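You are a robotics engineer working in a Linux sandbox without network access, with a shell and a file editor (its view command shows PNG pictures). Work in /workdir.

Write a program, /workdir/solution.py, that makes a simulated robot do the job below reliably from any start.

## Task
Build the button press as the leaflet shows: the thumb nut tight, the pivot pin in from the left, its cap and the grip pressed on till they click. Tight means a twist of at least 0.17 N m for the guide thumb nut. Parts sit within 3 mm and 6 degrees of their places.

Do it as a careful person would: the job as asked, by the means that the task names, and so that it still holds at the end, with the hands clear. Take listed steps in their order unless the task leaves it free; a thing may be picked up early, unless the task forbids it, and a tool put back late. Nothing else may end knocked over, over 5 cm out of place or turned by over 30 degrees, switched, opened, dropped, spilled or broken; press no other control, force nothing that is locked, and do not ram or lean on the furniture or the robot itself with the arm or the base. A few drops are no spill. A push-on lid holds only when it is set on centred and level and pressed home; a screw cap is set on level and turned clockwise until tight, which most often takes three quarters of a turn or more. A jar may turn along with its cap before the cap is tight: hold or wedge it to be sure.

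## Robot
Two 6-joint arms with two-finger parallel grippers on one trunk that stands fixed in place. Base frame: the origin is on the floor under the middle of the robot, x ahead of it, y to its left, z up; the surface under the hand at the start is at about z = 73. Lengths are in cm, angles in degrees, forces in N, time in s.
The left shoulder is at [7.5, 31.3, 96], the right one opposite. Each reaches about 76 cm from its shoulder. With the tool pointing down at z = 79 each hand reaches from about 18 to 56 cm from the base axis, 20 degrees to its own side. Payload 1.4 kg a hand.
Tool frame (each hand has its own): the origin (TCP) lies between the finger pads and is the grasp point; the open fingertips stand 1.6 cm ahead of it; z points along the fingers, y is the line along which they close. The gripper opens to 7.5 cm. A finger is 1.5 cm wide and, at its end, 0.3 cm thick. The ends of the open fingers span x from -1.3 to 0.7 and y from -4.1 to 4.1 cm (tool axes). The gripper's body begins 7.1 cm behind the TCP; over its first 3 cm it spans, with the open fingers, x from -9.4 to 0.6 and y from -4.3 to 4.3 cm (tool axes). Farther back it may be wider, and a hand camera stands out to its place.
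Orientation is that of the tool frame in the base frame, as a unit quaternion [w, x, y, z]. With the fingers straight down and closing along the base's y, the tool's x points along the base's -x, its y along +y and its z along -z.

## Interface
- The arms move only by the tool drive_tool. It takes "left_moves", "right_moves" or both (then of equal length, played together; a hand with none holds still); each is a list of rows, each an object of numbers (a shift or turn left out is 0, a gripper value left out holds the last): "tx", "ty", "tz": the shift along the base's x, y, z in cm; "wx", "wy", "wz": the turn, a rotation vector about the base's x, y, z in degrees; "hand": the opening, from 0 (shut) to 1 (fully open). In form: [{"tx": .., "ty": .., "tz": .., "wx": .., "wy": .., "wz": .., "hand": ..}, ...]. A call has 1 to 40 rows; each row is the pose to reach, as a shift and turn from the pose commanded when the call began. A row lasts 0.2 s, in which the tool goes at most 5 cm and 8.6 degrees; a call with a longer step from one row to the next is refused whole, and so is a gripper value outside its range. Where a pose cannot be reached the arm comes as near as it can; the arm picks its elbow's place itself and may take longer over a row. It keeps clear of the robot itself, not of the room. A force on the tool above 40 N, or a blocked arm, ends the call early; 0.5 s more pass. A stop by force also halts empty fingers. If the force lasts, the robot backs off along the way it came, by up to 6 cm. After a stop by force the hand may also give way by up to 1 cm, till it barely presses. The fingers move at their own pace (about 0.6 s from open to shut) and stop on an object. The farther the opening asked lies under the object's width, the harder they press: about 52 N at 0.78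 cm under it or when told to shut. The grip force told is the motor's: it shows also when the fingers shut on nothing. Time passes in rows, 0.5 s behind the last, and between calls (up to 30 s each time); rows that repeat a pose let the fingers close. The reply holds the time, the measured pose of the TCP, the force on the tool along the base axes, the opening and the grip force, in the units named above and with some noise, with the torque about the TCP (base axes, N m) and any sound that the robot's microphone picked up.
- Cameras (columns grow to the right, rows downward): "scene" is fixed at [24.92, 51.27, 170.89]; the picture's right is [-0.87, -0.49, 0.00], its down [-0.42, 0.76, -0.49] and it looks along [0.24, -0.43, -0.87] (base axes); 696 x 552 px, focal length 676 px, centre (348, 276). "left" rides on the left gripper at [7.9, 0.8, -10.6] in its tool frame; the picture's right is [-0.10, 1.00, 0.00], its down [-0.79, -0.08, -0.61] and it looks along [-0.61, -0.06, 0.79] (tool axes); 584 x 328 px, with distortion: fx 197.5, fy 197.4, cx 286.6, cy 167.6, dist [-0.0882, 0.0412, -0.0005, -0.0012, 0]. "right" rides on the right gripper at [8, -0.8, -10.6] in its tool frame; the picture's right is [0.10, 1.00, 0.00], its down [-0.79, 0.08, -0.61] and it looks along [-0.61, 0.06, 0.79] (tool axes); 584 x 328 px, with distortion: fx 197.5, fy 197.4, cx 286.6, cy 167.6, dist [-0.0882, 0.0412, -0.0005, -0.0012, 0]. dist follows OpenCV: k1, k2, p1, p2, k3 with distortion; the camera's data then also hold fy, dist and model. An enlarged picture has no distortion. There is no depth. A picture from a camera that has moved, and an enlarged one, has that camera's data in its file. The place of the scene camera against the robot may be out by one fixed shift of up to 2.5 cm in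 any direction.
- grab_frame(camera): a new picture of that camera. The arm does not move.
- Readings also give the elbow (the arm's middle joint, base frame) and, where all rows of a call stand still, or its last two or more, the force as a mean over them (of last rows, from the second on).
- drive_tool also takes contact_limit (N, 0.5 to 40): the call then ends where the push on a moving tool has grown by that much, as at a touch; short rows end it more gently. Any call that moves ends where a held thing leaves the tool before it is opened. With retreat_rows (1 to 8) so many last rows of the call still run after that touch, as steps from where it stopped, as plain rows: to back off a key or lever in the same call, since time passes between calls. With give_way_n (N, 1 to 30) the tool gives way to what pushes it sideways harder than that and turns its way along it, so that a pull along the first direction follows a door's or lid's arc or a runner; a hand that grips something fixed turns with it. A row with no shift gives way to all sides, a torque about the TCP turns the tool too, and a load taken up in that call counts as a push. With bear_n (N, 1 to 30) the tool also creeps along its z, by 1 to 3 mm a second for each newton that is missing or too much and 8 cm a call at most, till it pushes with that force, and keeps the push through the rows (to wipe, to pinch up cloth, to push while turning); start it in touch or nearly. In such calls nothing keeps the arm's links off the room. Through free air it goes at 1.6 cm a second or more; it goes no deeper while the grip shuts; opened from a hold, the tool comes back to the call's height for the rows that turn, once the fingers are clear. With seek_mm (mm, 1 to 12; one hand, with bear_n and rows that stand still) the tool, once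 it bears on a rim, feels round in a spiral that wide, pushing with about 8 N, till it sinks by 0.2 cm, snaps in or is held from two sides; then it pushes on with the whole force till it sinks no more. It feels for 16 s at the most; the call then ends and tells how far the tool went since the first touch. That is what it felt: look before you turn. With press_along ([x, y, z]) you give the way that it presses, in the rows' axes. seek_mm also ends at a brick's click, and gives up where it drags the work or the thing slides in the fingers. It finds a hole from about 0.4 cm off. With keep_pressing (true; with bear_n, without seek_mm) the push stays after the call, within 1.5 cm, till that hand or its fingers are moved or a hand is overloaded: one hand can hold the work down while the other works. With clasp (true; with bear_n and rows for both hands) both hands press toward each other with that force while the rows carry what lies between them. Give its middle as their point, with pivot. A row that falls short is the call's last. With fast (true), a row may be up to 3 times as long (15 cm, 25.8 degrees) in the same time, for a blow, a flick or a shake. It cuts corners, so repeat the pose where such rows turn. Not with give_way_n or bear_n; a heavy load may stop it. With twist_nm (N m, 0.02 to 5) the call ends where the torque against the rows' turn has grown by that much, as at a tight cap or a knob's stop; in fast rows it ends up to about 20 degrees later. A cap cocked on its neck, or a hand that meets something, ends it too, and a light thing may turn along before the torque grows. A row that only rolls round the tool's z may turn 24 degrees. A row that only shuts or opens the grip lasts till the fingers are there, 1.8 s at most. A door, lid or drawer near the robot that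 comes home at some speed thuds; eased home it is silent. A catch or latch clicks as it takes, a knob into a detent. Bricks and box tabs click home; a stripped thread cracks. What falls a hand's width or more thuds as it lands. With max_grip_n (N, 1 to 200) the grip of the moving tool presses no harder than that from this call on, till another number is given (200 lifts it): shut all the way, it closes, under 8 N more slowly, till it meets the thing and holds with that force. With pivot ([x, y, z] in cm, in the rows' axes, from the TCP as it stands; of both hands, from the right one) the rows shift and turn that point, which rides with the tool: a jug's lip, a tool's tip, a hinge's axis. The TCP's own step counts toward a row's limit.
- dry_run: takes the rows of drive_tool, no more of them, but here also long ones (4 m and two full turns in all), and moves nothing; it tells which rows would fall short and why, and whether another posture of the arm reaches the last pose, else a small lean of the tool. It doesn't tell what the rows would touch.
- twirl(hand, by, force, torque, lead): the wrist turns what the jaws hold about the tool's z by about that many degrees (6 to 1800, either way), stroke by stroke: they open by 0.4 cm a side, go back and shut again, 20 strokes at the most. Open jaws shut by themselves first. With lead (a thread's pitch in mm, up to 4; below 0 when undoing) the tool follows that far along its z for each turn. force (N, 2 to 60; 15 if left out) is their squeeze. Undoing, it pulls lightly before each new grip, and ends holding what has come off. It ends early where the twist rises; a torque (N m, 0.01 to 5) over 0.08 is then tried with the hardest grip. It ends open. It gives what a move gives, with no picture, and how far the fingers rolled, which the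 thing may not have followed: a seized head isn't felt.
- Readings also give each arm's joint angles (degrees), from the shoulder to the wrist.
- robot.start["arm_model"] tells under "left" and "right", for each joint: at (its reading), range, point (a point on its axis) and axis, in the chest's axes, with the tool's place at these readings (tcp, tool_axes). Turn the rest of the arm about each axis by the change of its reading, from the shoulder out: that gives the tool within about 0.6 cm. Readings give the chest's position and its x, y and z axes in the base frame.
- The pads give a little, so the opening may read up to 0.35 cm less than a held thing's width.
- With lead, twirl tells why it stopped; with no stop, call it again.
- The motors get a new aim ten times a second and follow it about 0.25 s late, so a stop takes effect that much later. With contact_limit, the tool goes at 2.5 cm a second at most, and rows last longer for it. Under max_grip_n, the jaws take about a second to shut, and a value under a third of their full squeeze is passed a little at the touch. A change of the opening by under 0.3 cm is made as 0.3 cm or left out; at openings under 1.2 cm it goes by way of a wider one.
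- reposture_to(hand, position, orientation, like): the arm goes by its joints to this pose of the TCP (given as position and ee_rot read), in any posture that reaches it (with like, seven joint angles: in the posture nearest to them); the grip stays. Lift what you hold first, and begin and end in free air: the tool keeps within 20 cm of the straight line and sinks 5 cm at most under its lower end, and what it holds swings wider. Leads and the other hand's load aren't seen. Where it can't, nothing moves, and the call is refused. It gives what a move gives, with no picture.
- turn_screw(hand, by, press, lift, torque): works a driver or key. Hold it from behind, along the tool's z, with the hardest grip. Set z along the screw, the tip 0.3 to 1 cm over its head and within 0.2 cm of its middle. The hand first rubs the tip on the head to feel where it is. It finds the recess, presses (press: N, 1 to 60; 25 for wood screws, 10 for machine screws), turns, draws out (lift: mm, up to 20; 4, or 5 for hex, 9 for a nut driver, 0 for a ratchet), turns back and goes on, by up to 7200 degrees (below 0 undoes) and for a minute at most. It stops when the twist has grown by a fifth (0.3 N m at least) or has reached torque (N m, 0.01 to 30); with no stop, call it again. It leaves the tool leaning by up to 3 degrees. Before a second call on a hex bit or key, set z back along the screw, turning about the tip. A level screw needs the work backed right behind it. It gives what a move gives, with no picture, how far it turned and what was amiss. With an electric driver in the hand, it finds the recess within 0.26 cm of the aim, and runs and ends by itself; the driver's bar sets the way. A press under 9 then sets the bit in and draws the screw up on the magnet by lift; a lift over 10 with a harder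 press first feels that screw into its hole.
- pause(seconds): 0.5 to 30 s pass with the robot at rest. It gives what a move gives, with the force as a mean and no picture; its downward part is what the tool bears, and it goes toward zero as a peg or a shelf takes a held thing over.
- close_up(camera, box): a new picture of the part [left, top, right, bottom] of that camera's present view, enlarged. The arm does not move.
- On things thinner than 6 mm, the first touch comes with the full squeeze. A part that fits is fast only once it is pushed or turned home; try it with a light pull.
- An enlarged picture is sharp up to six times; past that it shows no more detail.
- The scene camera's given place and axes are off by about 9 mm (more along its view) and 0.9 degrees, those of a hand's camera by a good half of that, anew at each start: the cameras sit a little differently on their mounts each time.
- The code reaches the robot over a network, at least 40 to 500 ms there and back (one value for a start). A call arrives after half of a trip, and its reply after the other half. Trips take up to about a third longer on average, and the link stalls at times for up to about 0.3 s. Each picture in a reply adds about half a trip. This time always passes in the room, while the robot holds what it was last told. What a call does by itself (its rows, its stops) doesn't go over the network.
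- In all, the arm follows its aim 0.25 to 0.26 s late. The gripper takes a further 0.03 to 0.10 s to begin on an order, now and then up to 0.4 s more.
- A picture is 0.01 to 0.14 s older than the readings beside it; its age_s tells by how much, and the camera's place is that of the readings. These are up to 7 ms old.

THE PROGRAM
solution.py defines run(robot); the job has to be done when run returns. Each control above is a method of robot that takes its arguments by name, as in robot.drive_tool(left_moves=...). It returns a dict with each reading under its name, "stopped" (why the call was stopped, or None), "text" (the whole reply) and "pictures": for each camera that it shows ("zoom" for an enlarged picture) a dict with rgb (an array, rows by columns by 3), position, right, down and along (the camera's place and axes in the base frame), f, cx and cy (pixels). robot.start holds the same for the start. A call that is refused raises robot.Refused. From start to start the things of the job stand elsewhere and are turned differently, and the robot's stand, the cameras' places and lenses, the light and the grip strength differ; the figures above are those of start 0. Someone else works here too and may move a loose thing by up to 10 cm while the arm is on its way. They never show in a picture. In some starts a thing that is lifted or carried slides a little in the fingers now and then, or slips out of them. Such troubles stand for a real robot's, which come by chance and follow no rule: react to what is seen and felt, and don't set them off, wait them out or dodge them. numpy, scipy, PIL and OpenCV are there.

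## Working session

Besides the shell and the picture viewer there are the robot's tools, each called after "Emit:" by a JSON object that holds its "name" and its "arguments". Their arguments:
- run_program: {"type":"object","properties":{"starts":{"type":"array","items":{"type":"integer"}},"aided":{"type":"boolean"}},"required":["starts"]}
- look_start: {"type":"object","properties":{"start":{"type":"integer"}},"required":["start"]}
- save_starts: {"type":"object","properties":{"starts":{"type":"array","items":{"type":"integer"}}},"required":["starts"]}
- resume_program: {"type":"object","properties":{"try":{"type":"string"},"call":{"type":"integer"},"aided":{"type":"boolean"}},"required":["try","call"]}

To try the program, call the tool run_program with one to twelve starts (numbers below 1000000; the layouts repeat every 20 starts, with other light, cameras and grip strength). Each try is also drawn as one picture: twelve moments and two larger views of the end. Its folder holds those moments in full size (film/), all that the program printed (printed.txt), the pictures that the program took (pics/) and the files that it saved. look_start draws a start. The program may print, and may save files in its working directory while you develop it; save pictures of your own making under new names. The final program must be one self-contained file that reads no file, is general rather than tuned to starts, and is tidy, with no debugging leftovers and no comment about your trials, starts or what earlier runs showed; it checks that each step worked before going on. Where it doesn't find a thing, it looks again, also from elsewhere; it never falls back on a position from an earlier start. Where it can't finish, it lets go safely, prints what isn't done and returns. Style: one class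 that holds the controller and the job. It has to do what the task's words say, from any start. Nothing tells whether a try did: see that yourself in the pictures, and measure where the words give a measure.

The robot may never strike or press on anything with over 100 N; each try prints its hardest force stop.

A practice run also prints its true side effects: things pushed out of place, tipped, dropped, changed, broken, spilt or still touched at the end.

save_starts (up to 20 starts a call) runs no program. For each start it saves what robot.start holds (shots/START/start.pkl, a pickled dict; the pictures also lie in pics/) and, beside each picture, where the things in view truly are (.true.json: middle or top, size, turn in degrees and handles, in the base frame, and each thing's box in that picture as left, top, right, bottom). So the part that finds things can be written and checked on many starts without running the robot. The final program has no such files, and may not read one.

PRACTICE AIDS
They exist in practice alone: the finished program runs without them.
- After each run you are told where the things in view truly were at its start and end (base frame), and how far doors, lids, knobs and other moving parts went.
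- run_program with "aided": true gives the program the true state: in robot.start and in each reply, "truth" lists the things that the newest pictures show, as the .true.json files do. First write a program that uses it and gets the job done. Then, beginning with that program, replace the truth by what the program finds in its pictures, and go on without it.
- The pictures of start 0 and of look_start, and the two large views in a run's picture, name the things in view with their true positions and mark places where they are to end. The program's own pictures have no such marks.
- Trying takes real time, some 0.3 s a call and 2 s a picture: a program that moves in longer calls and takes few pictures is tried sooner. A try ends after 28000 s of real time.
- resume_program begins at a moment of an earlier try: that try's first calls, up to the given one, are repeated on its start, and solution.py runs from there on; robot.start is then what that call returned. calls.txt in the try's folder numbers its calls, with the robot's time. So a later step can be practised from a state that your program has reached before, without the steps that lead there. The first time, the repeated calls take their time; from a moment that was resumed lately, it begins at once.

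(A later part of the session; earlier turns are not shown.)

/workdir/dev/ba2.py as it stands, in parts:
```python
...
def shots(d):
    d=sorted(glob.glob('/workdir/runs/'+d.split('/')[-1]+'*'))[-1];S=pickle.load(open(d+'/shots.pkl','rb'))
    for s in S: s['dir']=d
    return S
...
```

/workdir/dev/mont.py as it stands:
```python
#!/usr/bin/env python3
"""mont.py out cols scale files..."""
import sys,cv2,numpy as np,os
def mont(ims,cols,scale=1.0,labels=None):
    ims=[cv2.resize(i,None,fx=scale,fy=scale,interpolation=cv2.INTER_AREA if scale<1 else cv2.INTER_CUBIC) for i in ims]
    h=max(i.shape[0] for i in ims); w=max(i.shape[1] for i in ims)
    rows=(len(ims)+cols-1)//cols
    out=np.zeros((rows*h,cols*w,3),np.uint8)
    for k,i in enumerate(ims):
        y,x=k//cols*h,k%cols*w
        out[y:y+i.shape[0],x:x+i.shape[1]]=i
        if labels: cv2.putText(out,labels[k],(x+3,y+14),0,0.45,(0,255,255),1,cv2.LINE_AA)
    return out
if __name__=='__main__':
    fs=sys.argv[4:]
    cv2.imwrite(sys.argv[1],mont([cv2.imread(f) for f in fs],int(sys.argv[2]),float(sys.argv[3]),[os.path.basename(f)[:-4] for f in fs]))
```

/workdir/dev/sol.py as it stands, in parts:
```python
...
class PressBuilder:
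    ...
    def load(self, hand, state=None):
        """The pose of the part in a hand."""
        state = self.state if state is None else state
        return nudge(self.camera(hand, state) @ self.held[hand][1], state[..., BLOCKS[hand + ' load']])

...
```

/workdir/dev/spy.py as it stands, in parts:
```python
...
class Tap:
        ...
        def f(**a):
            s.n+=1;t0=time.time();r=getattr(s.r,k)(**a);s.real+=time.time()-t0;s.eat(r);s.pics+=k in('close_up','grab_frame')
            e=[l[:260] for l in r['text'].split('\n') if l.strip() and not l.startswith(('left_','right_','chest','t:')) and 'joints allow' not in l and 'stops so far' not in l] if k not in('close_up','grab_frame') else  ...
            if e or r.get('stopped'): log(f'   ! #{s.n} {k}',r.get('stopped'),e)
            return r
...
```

```bash
cd /workdir; ls runs/060_start196 | head; ls runs/060_start196/pics | head -8; ls runs/060_start196/pics | wc -l; cat dev/show.py; cat dev/views.py; cat dev/off.py; cat dev/spy.py
```

```text
calls.txt
cp
film
film.png
log.txt
pics
printed.txt
shots.pkl
solution.py
v
000_left.json
000_left.png
000_right.json
000_right.png
000_scene.json
000_scene.png
004_zoom.json
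004_zoom.png
1132
#!/usr/bin/env python3
"""show.py rundir cols scale ids... -> /tmp/a.png with fitted outlines (id 'r12' = raw)"""
import sys,pickle,cv2,numpy as np,glob
from mont import mont
d=sorted(glob.glob('/workdir/runs/'+sys.argv[1]+'*'))[-1];S=pickle.load(open(d+'/shots.pkl','rb'));ims=[];lab=[]
for a in sys.argv[4:]:
    n=int(a.lstrip('r'));s=S[n];im=cv2.imread(f"{d}/v/{s['n']:03d}.png");F=sorted(s['fits'].values(),key=lambda f:-f[0])[:3]
    if a[0]!='r':
        for (sc,uv,_),col in zip(F,[(0,255,255),(255,0,255),(255,255,0)]):
            for u in uv: cv2.circle(im,tuple(np.round(u*16).astype(int)),14,col,-1,cv2.LINE_AA,4)
    ims.append(cv2.resize(im,None,fx=584/im.shape[1],fy=584/im.shape[1],interpolation=cv2.INTER_AREA) if im.shape[1]!=584 else im);lab.append(f"{s['n']} {s['name']} {s['by']} "+' '.join(f'{f[0]:.2f}' for f in F))
cv2.imwrite('/tmp/a.png',mont(ims,int(sys.argv[2]),float(sys.argv[3]),lab))
from off import *
def shot(run,n,cache={}):
    d=sorted(glob.glob('/workdir/runs/'+run+'*'))[-1]
    if d not in cache: cache[d]=pickle.load(open(d+'/shots.pkl','rb'))
    s=cache[d][n];rgb=cv2.imread(f'{d}/v/{n:03d}.png')[...,::-1].copy()
    v=make_view(dict(rgb=rgb,f=s['f'],cx=s['centre'][0]+.5,cy=s['centre'][1]+.5),s['camera']);v['name']=s['name'];return v,s
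def draw(v,shape,T,text=''):
    im=np.ascontiguousarray(v['rgb'][...,::-1]);im=np.uint8(255*(im/255.)**.75)
    for u in project(v,apply(T,outline(shape,T,v)[:,:3])): cv2.circle(im,tuple(np.round(u*16).astype(int)),12,(0,255,255),-1,cv2.LINE_AA,4)
    cv2.putText(im,text,(4,20),0,.6,(0,0,255),2);return im
"""offline builder from saved starts (true layout)"""
import sys,pickle,json,time,glob
__name0=__name__
G={'__name__':'offline'}
exec(open('/workdir/dev/sol.py').read()+'\n'+open('/workdir/dev/spy.py').read(),G)
globals().update({k:v for k,v in G.items() if not k.startswith('__')})
from lay import truth
class Fake:
    Refused=Exception
    def __init__(s,n): s.start=pickle.load(open(f'/workdir/shots/{n}/start.pkl','rb'))
def make(n):
    s=Spy(Fake(n));s.robot.truth={k:dict(v,centre=v.get('centre',v.get('middle'))) for k,v in truth(n).items()}
    s.frame_anchor=s.true_frame();s.true_parts()
    if 'block' not in s.loose: a,b=s.loose['pin'][:3,3],s.loose['die'][:3,3];s.loose['block']=pose(turn(2,heading(b-a)),[*a[:2],73])
    for h in SIDE: s.read[h]=np.array([50.*SIDE[h],-55,135,45,0,0])
    return s
def at(x,y,yaw): return pose(turn(2,yaw),[x,y,73])@shift(-FRAME_MIDDLE)
def load(run,tag):
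    d=sorted(glob.glob('/workdir/runs/'+run+'*'))[-1];f=Fake(0);f.start['pictures']=pickle.load(open(f'{d}/cp/{tag}.pkl','rb'))['lens'];s=Spy(f);s.restore(f'{d}/cp/{tag}.pkl');return s
import pickle,time,os,sys
np.set_printoptions(precision=2,suppress=True,linewidth=170)
GY=180
NAMES={'die':'lower die','guide':'edge guide','nut':'guide thumb nut','bush':'guide bush','spring':'return spring','ram':'press ram','lever':'press lever','pin':'pivot pin','cap':'pivot cap','grip':'lever grip','block':'die block'}
LOG=open('log.txt','a',buffering=1) if __name__!='offline' else sys.stdout
def log(*a): print(*a,file=LOG)
class Tap:
    def __init__(s,r): s.r=r;s.start=r.start;s.Refused=r.Refused;s.n=0;s.truth={};s.t=0;s.pics=0;s.real=0;s.eat(r.start)
    def eat(s,r):
        for t in r.get('truth',[]) or []: s.truth[t['name']]=t
        s.t=r.get('t',s.t)
    def __getattr__(s,k):
        if k.startswith('__'): raise AttributeError(k)
        def f(**a):
            s.n+=1;t0=time.time();r=getattr(s.r,k)(**a);s.real+=time.time()-t0;s.eat(r);s.pics+=k in('close_up','grab_frame')
            e=[l[:260] for l in r['text'].split('\n') if l.strip() and not l.startswith(('left_','right_','chest','t:')) and 'joints allow' not in l and 'stops so far' not in l] if k not in('close_up','grab_frame') else []
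            if e or r.get('stopped'): log(f'   ! #{s.n} {k}',r.get('stopped'),e)
            return r
        return f
_fit=fit;LAST={}
def fit(shape,T,v,trust,widths=(4,2,1)):
    m=_fit(shape,T,v,trust,widths)
    if 'id' in v:
        d=v['id']['fits'];k=len(shape['edges'])
        if k not in d or m.score>d[k][0]:
            e=outline(shape,m.pose,v);d[k]=(m.score,np.float32(project(v,apply(m.pose,e[:,:3]))),inverse(v['camera'])@m.pose)
    return m
class Spy(PressBuilder):
    def __init__(s,robot):
        s.shots=[];s.t0=time.time();super().__init__(Tap(robot))
    def say(s,*a): log(f'[#{s.robot.n} t={s.robot.t:.0f} real={time.time()-s.t0:.0f} cpu={time.process_time():.0f}]',*a)
    def look(s,name,point=None,radius=0.):
        v=super().look(name,point,radius);n=len(s.shots);os.makedirs('v',exist_ok=True)
        cv2.imwrite(f'v/{n:03d}.png',v['rgb'][...,::-1])
        v['id']=dict(n=n,call=s.robot.n,name=name,f=v['f'],centre=v['centre'],camera=v['camera'],fits={},by=sys._getframe(1).f_code.co_name,gap=dict(s.gap),read=dict(s.read),mounts=s.mounts,frame=None if s.frame_anchor is None else s.frame(),truth=dict(s.robot.truth),held={h:(n,inverse(s.camera(h))@s.load(h)) for h,(n,_) in s.held.items()},seated=dict(s.seated))
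        s.shots.append(v['id']);return v
    def see_frame(s,view,*r):
        a=inverse(view['camera'])@s.frame();ok=super().see_frame(view,*r);d=between(a@shift(0,2,15),inverse(view['camera'])@s.frame()@shift(0,2,15))
        log(f"   v{view['id']['n']} {view['name']} frame {'ok' if ok else 'FAILED'} {max([f[0] for f in view['id']['fits'].values()],default=0):.2f}",d);return ok
    def dump(s): pickle.dump(s.shots,open('shots.pkl','wb'))
    def checkpoint(s,tag):
        d={k:v for k,v in s.__dict__.items() if k not in('robot','shots','t0','homed')};d['_truth']=s.robot.truth;d['_n']=s.robot.n
        os.makedirs('cp',exist_ok=True);pickle.dump({k:(v if k!='fixtures' else [tuple(b) for b in v]) for k,v in d.items()},open(f'cp/{tag}.pkl','wb'));s.say('CHECKPOINT',tag,'call',s.robot.n)
    def restore(s,path):
        d=pickle.load(open(path,'rb'));s.robot.truth=d.pop('_truth');s.robot.n=d.pop('_n');s.__dict__.update(d);s.last_seen=s.last_seen if isinstance(s.last_seen,dict) else {};s.fixtures=[Box(*b) for b in s.fixtures];s.troubles=0;s.failed={h:[] for h in SIDE}
        n=6*len(BLOCKS)-len(s.state);s.state=np.pad(s.state,(0,n));s.spread=np.pad(s.spread,(0,n))
    def true_frame(s):
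        t=s.robot.truth['press frame'];return pose(turn(2,t['yaw']),[*t['centre'][:2],73])@shift(-FRAME_MIDDLE)
    def true_parts(s):
        for k,n in NAMES.items():
            t=s.robot.truth.get(n)
            if not t or k in s.seated or k in [n for n,_ in s.held.values()]: continue
            c=np.array(t['centre']);R=turn(2,t['yaw'])
            if k=='block': s.loose[k]=pose(turn(2,t['yaw']+(90 if t['size'][0]<t['size'][1] else 0)),[c[0],c[1],73])
            elif k=='guide': s.loose[k]=pose(R,[c[0],c[1],73])@shift(.35,0,0)
            elif k=='lever': s.loose[k]=pose(turn(2,t['yaw']),[c[0],c[1],73])@shift(0,7.6,0)
            elif k=='grip': s.loose[k]=shift(c[0],c[1],73)@pose(turn(2,t['yaw']+GY))@RESTS['grip'][0]
            else: s.loose[k]=shift(c-[0,0,PARTS[k].height/2])
def resumed(robot,path):
    st=robot.start;d=pickle.load(open(path,'rb'));st['pictures']=d['lens'];s=Spy(robot);s.restore(path);return s
def best(view): return max([f[0] for f in view['id']['fits'].values()],default=0)
def _wrap(name,fn):
    base=getattr(PressBuilder,name,None)
    if base: setattr(Spy,name,lambda s,*a,**k: fn(s,lambda:base(s,*a,**k),*a,**k))
def _loose(s,f,name,a,view,*r):
    T=f();log(f"   v{view['id']['n']} {name} loose {best(view):.2f}",None if T is None else T[:3,3]-a[:3,3]);return T
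def _dumping(tag):
    def g(s,f,*a,**k):
        try: return f()
        except Trouble as e:
            if __name__!='offline': s.args=[[tuple(b) for b in x] if isinstance(x,list) and x and isinstance(x[0],Box) else x for x in a];s.checkpoint(f'fail_{tag}_{s.robot.n}')
            raise
    return g
_wrap('travel',_dumping('travel'))
def _held(s,f,hand,camera=None):
    a=s.load(hand);ok=f();b=s.load(hand);v=s.shots[-1];R=s.frame()[:3,:3].T
    log(f"   v{v['n']} {v['name']} held {ok} {best(dict(id=v)):.2f}",R@(b[:3,3]-a[:3,3]),R@rotvec(b[:3,:3]@a[:3,:3].T));return ok
def _focus(s,f,camera,*a):
    ok=f();v=s.shots[-1];log(f"   v{v['n']} {camera} focus {s.focus} {ok} {best(dict(id=v)):.2f}",s.state[BLOCKS['focus']]);return ok
_wrap('see_focus',_focus)
def _settle(s,f,hand,T,*a,**k):
    n=s.robot.n;e=f();(s.robot.n-n>2) and log(f'   settle in {s.robot.n-n}');return e
def _stroke(s,f,hand,seat,keys):
    b=s.off_seat(hand,seat);e=f();log(f'   #{s.robot.n} {sys._getframe(2).f_code.co_name}',b[:3],'->',e,'lag',*s.lag[hand][:,:4].round(1));return e
def _plan(s,f,name,*a):
    L=_dumping('plan')(s,f,name,*a);c,h,g,k,p=L;s.say('plan',name,h,round(angle(g[:3,2],-Z)),'w',width_of(name,g),'skew',k,'cost',round(c,1),None if p is None else (p[:2,3],p[2,:3].round(1)));return L
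def _take(s,f,hand,name,grasp,*a):
    ok=f();s.say('take',hand,name,ok,'gap',s.gap[hand],s.joints(hand).round());return ok
for n,fn in dict(see_loose=_loose,see_held=_held,settle=_settle,stroke=_stroke,plan=_plan,take=_take).items(): _wrap(n,fn)
def rel(s,name):
    t=s.robot.truth[NAMES[name]];return apply(inverse(s.true_frame()),t['centre']),t.get('tilt'),t['yaw']
def tf(s):
    t=s.robot.truth.get('press frame');return t and (t['centre'][:2],t['yaw'],t.get('tilt'))
def _step(s,f):
    name=s.to_do()[0];s.say('STEP',name)
    try: f()
    except Trouble as e: s.say('TROUBLE',name,e);raise
    s.say('DONE',name,s.robot.truth and rel(s,name));s.checkpoint(name+'2'*('grip' in s.fast and name=='die'))
def _haul(s,f,way):
    s.say('haul from',stance_of(s.frame()),tf(s),'to',way[-1],len(way));f();s.say('hauled',stance_of(s.frame()),tf(s))
def _hg(s,f,way):
    h,g,c=f();s.say('  grasp',h,g[:3,3],'tilt',angle(g[:3,2],-Z).round(),'spin',heading(g[:3,1]).round(),c,'to',way[c-1],'effort',s.haul_loads(h,frame_at(way[:c],73.),g)[1].max().round(2));return h,g,c
def _survey(s,f):
    n=len(s.shots);m=s.missing();f();e={}
    if s.robot.truth:
        L=s.loose;s.loose={};s.true_parts();T,s.loose=s.loose,L
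        e={k:round(float(d),1) for k in L if k in T and (d:=np.linalg.norm(apply(L[k],middle_of(k))-apply(T[k],middle_of(k))))>1.5}
    s.say('survey',len(s.shots)-n,'pics; sought',m,'errors',e,'frame',stance_of(s.frame()),tf(s))
def _mark(tag):
    def g(s,f,*a,**k): r=f();s.checkpoint(tag);return r
    return g
def _tell(tag):
    def g(s,f,*a,**k):
        try: r=f()
        except Trouble as e: s.say(tag,'TROUBLE',e);raise
        s.say(tag,[x for x in a if isinstance(x,(str,Exception))],r if not isinstance(r,tuple) else r[0]);return r
    return g
for n,fn in dict(do_step=_step,haul=_haul,haul_grasp=_hg,survey=_survey,get_ready=_mark('ready'),bring_home=_mark('home'),
  **{k:_tell(k) for k in 'see_seated tighten_nut snap_cap snap_grip press recover forget find_frame inspect_loose set_down lay_down tumble refute enter lower retake leave'.split()}).items(): _wrap(n,fn)
_push=PressBuilder.push
def push(s,hand,T,*a,**k):
    ok=_push(s,hand,T,*a,**k)
    if sys._getframe(1).f_code.co_name=='drag': log('   drag',ok,'off',between(T if T.ndim==2 else T[-1],s.tool(hand)).round(1),'lead',s.lead(hand).round(1),'F',a[1][-1].round(),a[2][-1].round(1),'gap',s.gap[hand])
    return ok
Spy.push=push
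_drive=PressBuilder.drive
def drive(s,aims,gaps=None,**o):
    ok=_drive(s,aims,gaps,**o);by=sys._getframe(1).f_code.co_name
    if by=='press': log('   press',ok,*[f"{k[0]} at {apply(inverse(s.frame()),s.tool(k)[:3,3])} q {s.joints(k).round()} maxlead {np.abs(joints_for(k,aims[k])[0]-s.read[k]).max(0).round(1)}" for k in SIDE])
    return ok
Spy.drive=drive
def guarded(s,f):
    import traceback
    try: f()
    except Exception: log(traceback.format_exc());print('CRASH',traceback.format_exc()[-300:])
    finally: s.say('END');s.dump()
PATIENCE=7
_recover=Spy.recover
def recover(s,t):
    s.troubles=getattr(s,'troubles',0)+1
    if s.troubles>PATIENCE: raise RuntimeError('too many troubles')
    return _recover(s,t)
Spy.recover=recover
_ready,_home=Spy.get_ready,Spy.bring_home
Spy.get_ready=lambda s: None if s.loose else _ready(s)
def _home2(s):
    if s.seated and not getattr(s,'homed',False): s.homed=True;return
    s.homed=True;return _home(s)
Spy.bring_home=_home2
_wrap('centre_lever',_tell('centre_lever'));_wrap('take_bearings',_tell('take_bearings'))

_wrap('shove',_tell('shove'))
_shoving=PressBuilder.shoving
def shoving(s,hand,name,way):
    w,h,tools=r=_shoving(s,hand,name,way)
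    if np.isfinite(w): log('   shoving',h,round(heading(way)),round(w,1),apply(tools,FINGERTIP)[1:].round(1).tolist())
    return r
Spy.shoving=shoving
```

```bash
cd /workdir; cat src/b_vision.py
```

```text
# ---------------------------------------------------------------- shapes, as the cameras see them
# A shape holds points on its edges (with their direction), on rims (with the normals to both sides), cones and
# points along tubes (these three show only as outlines) and convex solids (which hide what lies behind them).

FACES = 14
NOTHING = dict(edges=np.zeros((0, 6)), rims=np.zeros((0, 4, 3)), cones=np.zeros((0, 9)), tubes=np.zeros((0, 7)),
               solids=np.zeros((0, FACES + 2, 4)))


def join(*shapes):
    return {k: np.concatenate([NOTHING[k]] + [s[k] for s in shapes if k in s]) for k in NOTHING}


def moved(T, shape):
    edges, rims, cones, tubes, solids = join(shape).values()
    R = T[:3, :3].T
    normals = solids[..., :3] @ R
    return dict(edges=np.c_[apply(T, edges[:, :3]), edges[:, 3:] @ R], rims=rims @ R + np.outer([1, 0, 0, 0], T[:3, 3]),
                cones=np.c_[apply(T, cones[:, :3]), cones[:, 3:6] @ R, cones[:, 6:]],
                tubes=np.c_[apply(T, tubes[:, :3]), tubes[:, 3:6] @ R, tubes[:, 6:]],
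                solids=np.concatenate([normals, solids[..., 3:] + (normals @ T[:3, 3])[..., None]], -1))


def wire(points, step=.25):
    points, edges = np.array(points, float), []
        n = max(1, round(np.linalg.norm(b - a) / step))
        edges.append(np.c_[a + (np.arange(n)[:, None] + .5) / n * (b - a), np.tile(unit(b - a), (n, 1))])
    return dict(edges=np.vstack(edges))


def ring(radius, at, axis=Z, step=.12):
    a = np.linspace(0, 2 * np.pi, max(16, round(2 * np.pi * radius / step)), endpoint=False)
    edges = np.c_[radius * np.cos(a), radius * np.sin(a), 0 * a, -np.sin(a), np.cos(a), 0 * a]
    return moved(along(axis, at), dict(edges=edges))


def solid(planes):
    planes = np.array(planes, float)
    planes /= np.linalg.norm(planes[:, :3], axis=1)[:, None]
    return dict(solids=planes[np.arange(FACES + 2) % len(planes)][None])


def hull(points):
    return solid(np.unique(ConvexHull(points).equations.round(4), axis=0) * [1, 1, 1, -1])


def block(x, y, z):
    return solid([(-1, 0, 0, -x[0]), (1, 0, 0, x[1]), (0, -1, 0, -y[0]), (0, 1, 0, y[1]), (0, 0, -1, -z[0]), (0, 0, 1, z[1])])


def loop(x, y, z):
    return [(x[0], y[0], z), (x[1], y[0], z), (x[1], y[1], z), (x[0], y[1], z), (x[0], y[0], z)]


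def brick(x, y, z, step=.25):
    low, high = loop(x, y, z[0]), loop(x, y, z[1])
    return join(block(x, y, z), wire(low, step), wire(high, step), *[wire(pair, step) for pair in zip(low[:4], high)])


def rod(a, b, radius):
    a, b = np.array(a, float), np.array(b, float)
    return dict(cones=np.r_[a, unit(b - a), radius, radius, np.linalg.norm(b - a)][None])


def lathe(profile, at=(0, 0, 0), axis=Z, smooth=False):
    """A turned shape from (radius, height) pairs; a smooth one has an edge only at its foot, and rims elsewhere."""
    shapes = [ring(r, (0, 0, z)) for r, z in profile]
    runs = np.diff([*profile, (0, profile[-1][1])], axis=0)
    for i in range(1, len(profile)) if smooth else ():
        points, tangents = np.split(shapes[i]['edges'], 2, 1)
        normals = [rise * np.cross(tangents, Z) - run * Z for run, rise in runs[i - 1:i + 1]]
        shapes[i] = dict(rims=np.stack([points, tangents, *normals], 1))
    inset = np.cos(np.pi / FACES)
    for (r0, z0), (r1, z1) in zip(profile, profile[1:]):
        if z1 > z0:
            slope = (r1 - r0) / (z1 - z0)
            sides = [(np.cos(a), np.sin(a), -slope * inset, (r0 - slope * z0) * inset)
                     for a in np.arange(FACES) * 2 * np.pi / FACES]
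            shapes += [dict(cones=np.array([[0, 0, z0, 0, 0, 1, r0, r1, z1 - z0]])),
                       solid(sides + [(0, 0, -1, -z0), (0, 0, 1, z1)])]
    return moved(along(axis, at), join(*shapes))


def coil(radius, thickness, turns, heights):
    """Wire wound about the z axis, with its middle at these heights after so many turns."""
    t = np.arange(0, turns[-1], .025)
    points = np.c_[radius * turn(2, 360 * t)[..., 0][:, :2], np.interp(t, turns, heights)]
    tubes = np.c_[points, unit(np.gradient(points, axis=0)), 0 * t + thickness / 2]
    return join(dict(tubes=tubes, solids=lathe([(radius - .02, heights[0]), (radius - .02, heights[-1] - .06)])['solids']))


def variants(shape):
    """The ways in which a shape may show: a coil's wire may begin anywhere around its axis."""
    return [moved(pose(turn(2, a)), shape) for a in range(0, 360, 60)] if len(shape['tubes']) else [shape]


def shadow_of(boxes):
    """Boxes as a shape that only hides."""
    return join(*[moved(b.pose, block(*np.c_[-b.half, b.half])) for b in boxes])


def hidden(points, eye, solids, grow=-.015):
    """Which points have a solid between them and the eye."""
    if not len(solids) or not len(points):
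        return np.zeros(len(points), bool)
    normals, points = np.float32(solids[..., :3].reshape(-1, 3).T), np.float32(points)
    room = np.float32(solids[..., 3].ravel() + grow) - points @ normals
    rate = (np.float32(eye) - points) @ normals
    t = (room / np.where(np.abs(rate) < 1e-9, np.float32(1e-9), rate)).reshape(len(points), len(solids), -1)
    entering = rate.reshape(t.shape) <= -1e-9
    return (np.where(entering, t, 0).max(2) < np.where(entering, 1, t).min(2)).any(1)


def contour(shape, eye):
    """Edge points of a shape, with its outlines as the eye sees them."""
    rims = shape['rims']
    rims = rims[(rims[:, 2:] * (eye - rims[:, :1])).sum(2).prod(1) < 0]
    middle, tangent, radius = np.split(shape['tubes'], [3, 6], 1)
    across = radius * unit(np.cross(tangent, eye - middle))
    edges = [shape['edges'], rims[:, :2].reshape(-1, 6), np.c_[middle + across, tangent], np.c_[middle - across, tangent]]
    for cone in shape['cones']:
        foot, axis, (r0, r1, height) = cone[:3], cone[3:6], cone[6:]
        rise = (eye - foot) @ axis
        side = eye - foot - axis * rise
        cos = (r0 + (r1 - r0) / height * rise) / max(np.linalg.norm(side), 1e-9)
        if abs(cos) < 1:
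            f = np.linspace(0, 1, 2 * max(1, round(height / (.1 if height < 3 else .25))) + 1)[1::2, None]
            side = unit(side)
            across = np.sqrt(1 - cos ** 2) * np.cross(axis, side)
            for out in (side * cos + across, side * cos - across):
                line = axis * height + out * (r1 - r0)
                edges.append(np.c_[foot + out * r0 + f * line, np.tile(unit(line), (len(f), 1))])
    return np.vstack(edges)


# ---------------------------------------------------------------- matching shapes to pictures
# A view is a dict: the picture, its gradients, the lens, the camera's pose and the cover that may hide things.

Match = namedtuple('Match', 'pose score count information')


def make_view(picture, camera):
    rgb = np.asarray(picture['rgb'])
    image = cv2.GaussianBlur(np.log(rgb.astype(np.float32) + 25), (0, 0), 1.)
    gx, gy = cv2.Sobel(image, -1, 1, 0, scale=1 / 8), cv2.Sobel(image, -1, 0, 1, scale=1 / 8)
    total = np.ones((1, 3), np.float32)
    tensor = cv2.merge([cv2.transform(product, total) for product in (gx * gx, gx * gy, gy * gy)])
    grain = np.sqrt(np.percentile(tensor[::3, ::3, 0] + tensor[::3, ::3, 2], 40))
    return dict(rgb=rgb, tensor=tensor, grain=max(.002, 1.5 * float(grain)), camera=camera, cover=NOTHING, maps={},
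                f=picture['f'], centre=np.array([picture['cx'], picture['cy']]) - .5, size=np.array(rgb.shape[1::-1]))


def project(view, points):
    seen = apply(inverse(view['camera']), points)
    return view['centre'] + view['f'] * seen[..., :2] / np.maximum(seen[..., 2:], .5)


def on_level(view, pixels, z):
    """Where the rays through pixels meet the height z."""
    pixels = np.asarray(pixels, float)
    rays = np.concatenate([(pixels - view['centre']) / view['f'], np.ones(pixels.shape[:-1] + (1,))], -1)
    rays, eye = rays @ view['camera'][:3, :3].T, view['camera'][:3, 3]
    return eye + rays * (z - eye[2]) / np.minimum(rays[..., 2:], -1e-3)


def in_view(view, points, border=3):
    uv = project(view, points)
    ahead = (points - view['camera'][:3, 3]) @ view['camera'][:3, 2] > 2
    return ahead & ((uv > border) & (uv < view['size'] - 1 - border)).all(-1)


def outline(shape, T, view, border=3):
    """The edge points of a shape at T that the view shows."""
    eye = apply(inverse(T), view['camera'][:3, 3])
    edges = contour(shape, eye)
    edges = edges[in_view(view, apply(T, edges[:, :3]), border)]
    edges = edges[np.abs((unit(eye - edges[:, :3]) * edges[:, 3:]).sum(1)) < .97]
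    edges = edges[~hidden(edges[:, :3], eye, shape['solids'])]
    return edges[~hidden(apply(T, edges[:, :3]), view['camera'][:3, 3], view['cover']['solids'], .03)]


def pixels_of(view, T, edges):
    """Pixels of edge points and the normals there."""
    uv = project(view, apply(T, edges[:, :3]))
    tangent = unit(project(view, apply(T, edges[:, :3] + .01 * edges[:, 3:])) - uv)
    return uv, np.c_[-tangent[:, 1], tangent[:, 0]]


def contrast(tensor, nx, ny):
    across = tensor[..., 0] * nx * nx + 2 * tensor[..., 1] * nx * ny + tensor[..., 2] * ny * ny
    return np.sqrt(np.maximum(3 * across - 2 * (tensor[..., 0] + tensor[..., 2]), 0))


def strength(view, value):
    value = np.maximum(value - .7 * view['grain'], 0)
    return value / (value + 2.5 * view['grain'])


def crossings(view, uv, normals, reach):
    """Offsets and strengths of the picture's edges along each normal."""
    steps = np.arange(-reach - 1, reach + 2.)
    grid = np.float32(uv[:, None] + normals[:, None] * steps[:, None])
    tangent = np.float32(normals[:, None, ::-1] * [1, -1])
    tensor = sum(cv2.remap(view['tensor'], grid + k * tangent, None, cv2.INTER_LINEAR) for k in (-2, 0, 2)) / 3
    value = contrast(tensor, normals[:, :1], normals[:, 1:])
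    before, here, after = value[:, :-2], value[:, 1:-1], value[:, 2:]
    peak = (here >= before) & (here > after)
    fine = .5 * (before - after) / np.minimum(before - 2 * here + after, -1e-9)
    return steps[1:-1] + np.where(peak, fine, 0), np.where(peak, strength(view, here), 0)


def fit(shape, T, view, trust, widths=(4, 2, 1)):
    """Draws a shape's edges onto those of the view; trust is the information of the pose T, in its own axes."""
    prior = T
    for width in widths:
        edges = outline(shape, T, view)
        if not len(edges):
            return Match(T, 0., 0, np.zeros((6, 6)))
        points, (uv, normals) = edges[:, :3], pixels_of(view, T, edges)
        offsets, strengths = crossings(view, uv, normals, int(2.5 * width + 2))
        for _ in range(4):
            M = inverse(view['camera']) @ T
            seen = apply(M, points)
            errors = offsets - ((project(view, apply(T, points)) - uv) * normals).sum(1)[:, None]
            likeness = strengths * np.exp(-.5 * (errors / width) ** 2)
            best = np.arange(len(points)), likeness.argmax(1)
            J = (np.c_[normals, -(normals * seen[:, :2]).sum(1) / seen[:, 2]] * view['f'] / seen[:, 2:]) @ M[:3, :3]
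            J = np.c_[J, np.radians(np.cross(points, J))]
            weight = .3 * likeness[best] / width ** 2
            information = J.T @ (J * weight[:, None])
            T = nudge(T, np.linalg.solve(information + trust, J.T @ (weight * errors[best]) - trust @ between(prior, T)))
    return Match(T, float(likeness[best].mean()), len(points), information)


def trust_of(*spread):
    return np.diag(1 / np.array(spread, float) ** 2)


def edge_maps(view, cell):
    """Edge strength in eight directions, pooled over cells of that many pixels."""
    if cell not in view['maps']:
        maps = [strength(view, contrast(view['tensor'], np.float32(np.cos(a)), np.float32(np.sin(a))))
                for a in np.arange(8) * np.pi / 8]
        view['maps'][cell] = [cv2.dilate(m, np.ones((cell + 1, cell + 1), np.uint8))[::cell, ::cell] for m in maps]
    return view['maps'][cell]


def sweep(shape, T, view, reach, cell):
    """Scores of the shape's outline when it is slid over the picture by up to reach pixels."""
    edges = outline(shape, T, view, -(reach // 2))
    edges, n = edges[::len(edges) // 200 + 1], reach // cell
    total = np.zeros((2 * n + 1, 2 * n + 1), np.float32)
    if len(edges) < 10:
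        return total
    uv, normals = pixels_of(view, T, edges)
    maps = edge_maps(view, cell)
    rows, columns = maps[0].shape
    for (x, y), k in zip(np.round(uv / cell).astype(int), np.round(heading(normals) / 22.5).astype(int) % 8):
        x0, x1, y0, y1 = max(x - n, 0), min(x + n + 1, columns), max(y - n, 0), min(y + n + 1, rows)
        if x1 > x0 and y1 > y0:
            total[y0 - y + n:y1 - y + n, x0 - x + n:x1 - x + n] += maps[k][y0:y1, x0:x1]
    return total / len(edges)


def search(shape, poses, view, reach, trust, middle, level=False, cell=2, tries=4):
    """The best fit from several poses, each slid by up to reach cm across the view (with level: over the table)."""
    seeds, shapes = [], variants(shape)
    for T, shape in product(poses, shapes):
        centre = apply(T, middle)
        depth = max(apply(inverse(view['camera']), centre)[2], 3.)
        scores = sweep(shape, T, view, int(min(reach * view['f'] / depth, 300)) + cell, cell)
        peaks = np.argwhere((scores == cv2.dilate(scores, np.ones((5, 5)))) & (scores > .75 * scores.max()))
        for y, x in peaks[np.argsort(-scores[tuple(peaks.T)])[:tries]]:
            slide = (np.array([x, y]) - len(scores) // 2) * cell
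            step = (on_level(view, project(view, centre) + slide, centre[2]) - centre if level
                    else view['camera'][:3, :2] @ slide * depth / view['f'])
            seeds.append((scores[y, x], shape, shift(step) @ T))
    seeds.sort(key=lambda seed: -seed[0])
    fits = [fit(shape, T, view, trust, (1.5 * cell, 2, 1)) for _, shape, T in seeds[:tries + len(shapes) - 1]]
    return max(fits, key=lambda match: match.score, default=Match(poses[0], 0., 0, np.zeros((6, 6))))


def tints(rgb, white):
    """Which pixels are green, yellow, red, black or grey, if white is the table's colour."""
    r, g, b = np.moveaxis((np.float32(rgb) + 4) / (white + 4), -1, 0)
    masks = dict(green=(g > 1.22 * r) & (g > 1.04 * b), yellow=(r > 1.25 * b) & (g > 1.12 * b) & (r > .95 * g),
                 red=(r > 1.3 * g) & (g < 1.15 * b))
    plain = ~(masks['green'] | masks['yellow'] | masks['red'])
    return dict(masks, black=~masks['green'] & (r + g + b < 2.1) & (r - b < .15), grey=plain)


def tint_share(view, points, tint):
    """The share of the points at which the view shows that tint."""
    points = points[in_view(view, points)]
    points = points[~hidden(points, view['camera'][:3, 3], view['cover']['solids'])]
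    columns, rows = project(view, points).round().astype(int).T
    return tints(view['rgb'][rows, columns], view['white'])[tint].sum() / max(len(points), 1)


def clutter(view, pixels):
    """Strength of the edges that run in more than one direction within that many pixels."""
    xx, xy, yy = np.moveaxis(view['tensor'], -1, 0)
    weight = strength(view, np.sqrt(xx + yy) / 1.5) ** 2 / (xx + yy + 1e-12)
    xx, xy, yy = (cv2.GaussianBlur(product * weight, (0, 0), pixels) for product in (xx, xy, yy))
    return (xx + yy) / 2 - np.hypot((xx - yy) / 2, xy)


def crowding(view, points, level):
    """The share of sharp edges on the table that a view shows around some points, where nothing known lies."""
    cm = view['f'] / np.linalg.norm(points.mean(0) - view['camera'][:3, 3])
    inside = cv2.fillConvexPoly(np.ones(view['size'][::-1], np.uint8), cv2.convexHull(np.int32(project(view, points))), 0)
    around = np.argwhere(np.abs(cv2.distanceTransform(inside, cv2.DIST_L2, 3) / cm - 1.7) < 1.2)
    around = around[::len(around) // 1500 + 1]
    around = around[~hidden(on_level(view, around[:, ::-1], level + .1), view['camera'][:3, 3], view['cover']['solids'], .5)]
    return (np.sqrt(view['tensor'][tuple(around.T)][:, ::2].sum(1)) > max(5 * view['grain'], .03)).sum() / (len(around) + 50)


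def shared_edges(view, shape, T, other, place):
    """The share of a shape's outline at T that runs along the outline of another shape."""
    uv, normals = pixels_of(view, T, outline(shape, T, view))
    others, across = pixels_of(view, place, outline(other, place, dict(view, cover=NOTHING)))
    cm = view['f'] / np.linalg.norm(T[:3, 3] - view['camera'][:3, 3])
    near = np.linalg.norm(uv[:, None] - others, axis=2) < .25 * cm
    return (near & (np.abs(normals @ across.T) > .95)).any(1).sum() / max(len(uv), 1)
```

```bash
cd /workdir/dev; python - <<'E'
import pickle
S=pickle.load(open('/workdir/runs/060_start196/shots.pkl','rb'))
for s in S[:48]: print(s['n'],s['name'],s['by'],[round(f[0],2) for f in s['fits'].values()],end=' | ')
E
python show.py 060_start196 3 0.8 r0 1 2 46 45 183 185 186 r57
```

```text
0 scene overviews [0.65] | 1 scene spot_frame [0.65] | 2 scene spot_frame [0.2] | 3 right overviews [0.58] | 4 right spot_frame [0.55] | 5 left overviews [0.25] | 6 left spot_frame [0.17] | 7 right overviews [0.59] | 8 right spot_frame [0.46] | 9 right spot_frame [0.35] | 10 right overviews [] | 11 right overviews [0.48] | 12 right spot_frame [0.54] | 13 left overviews [0.3] | 14 left spot_frame [0.22] | 15 left spot_frame [0.18] | 16 right overviews [0.41] | 17 right spot_frame [0.19] | 18 right spot_frame [0.35] | 19 right overviews [] | 20 scene overviews [0.67] | 21 scene spot_frame [0.63] | 22 scene spot_frame [0.25] | 23 right overviews [0.62] | 24 right spot_frame [0.41] | 25 right spot_frame [0.48] | 26 right overviews [0.38] | 27 right spot_frame [0.21] | 28 right spot_frame [0.26] | 29 left overviews [0.28] | 30 left spot_frame [0.18] | 31 right overviews [0.53] | 32 right spot_frame [0.56] | 33 scene see_surroundings [0.95] | 34 right see_fingers [0.67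] | 35 right calibrate [0.66] | 36 right calibrate [0.58] | 37 right calibrate [0.62] | 38 right calibrate [0.64] | 39 right calibrate [0.63] | 40 left see_fingers [0.78] | 41 left calibrate [0.62] | 42 left calibrate [0.61] | 43 left calibrate [0.53] | 44 left calibrate [0.64] | 45 left calibrate [0.71] | 46 scene check_frame [0.3] | 47 scene overviews [0.61] | 
```

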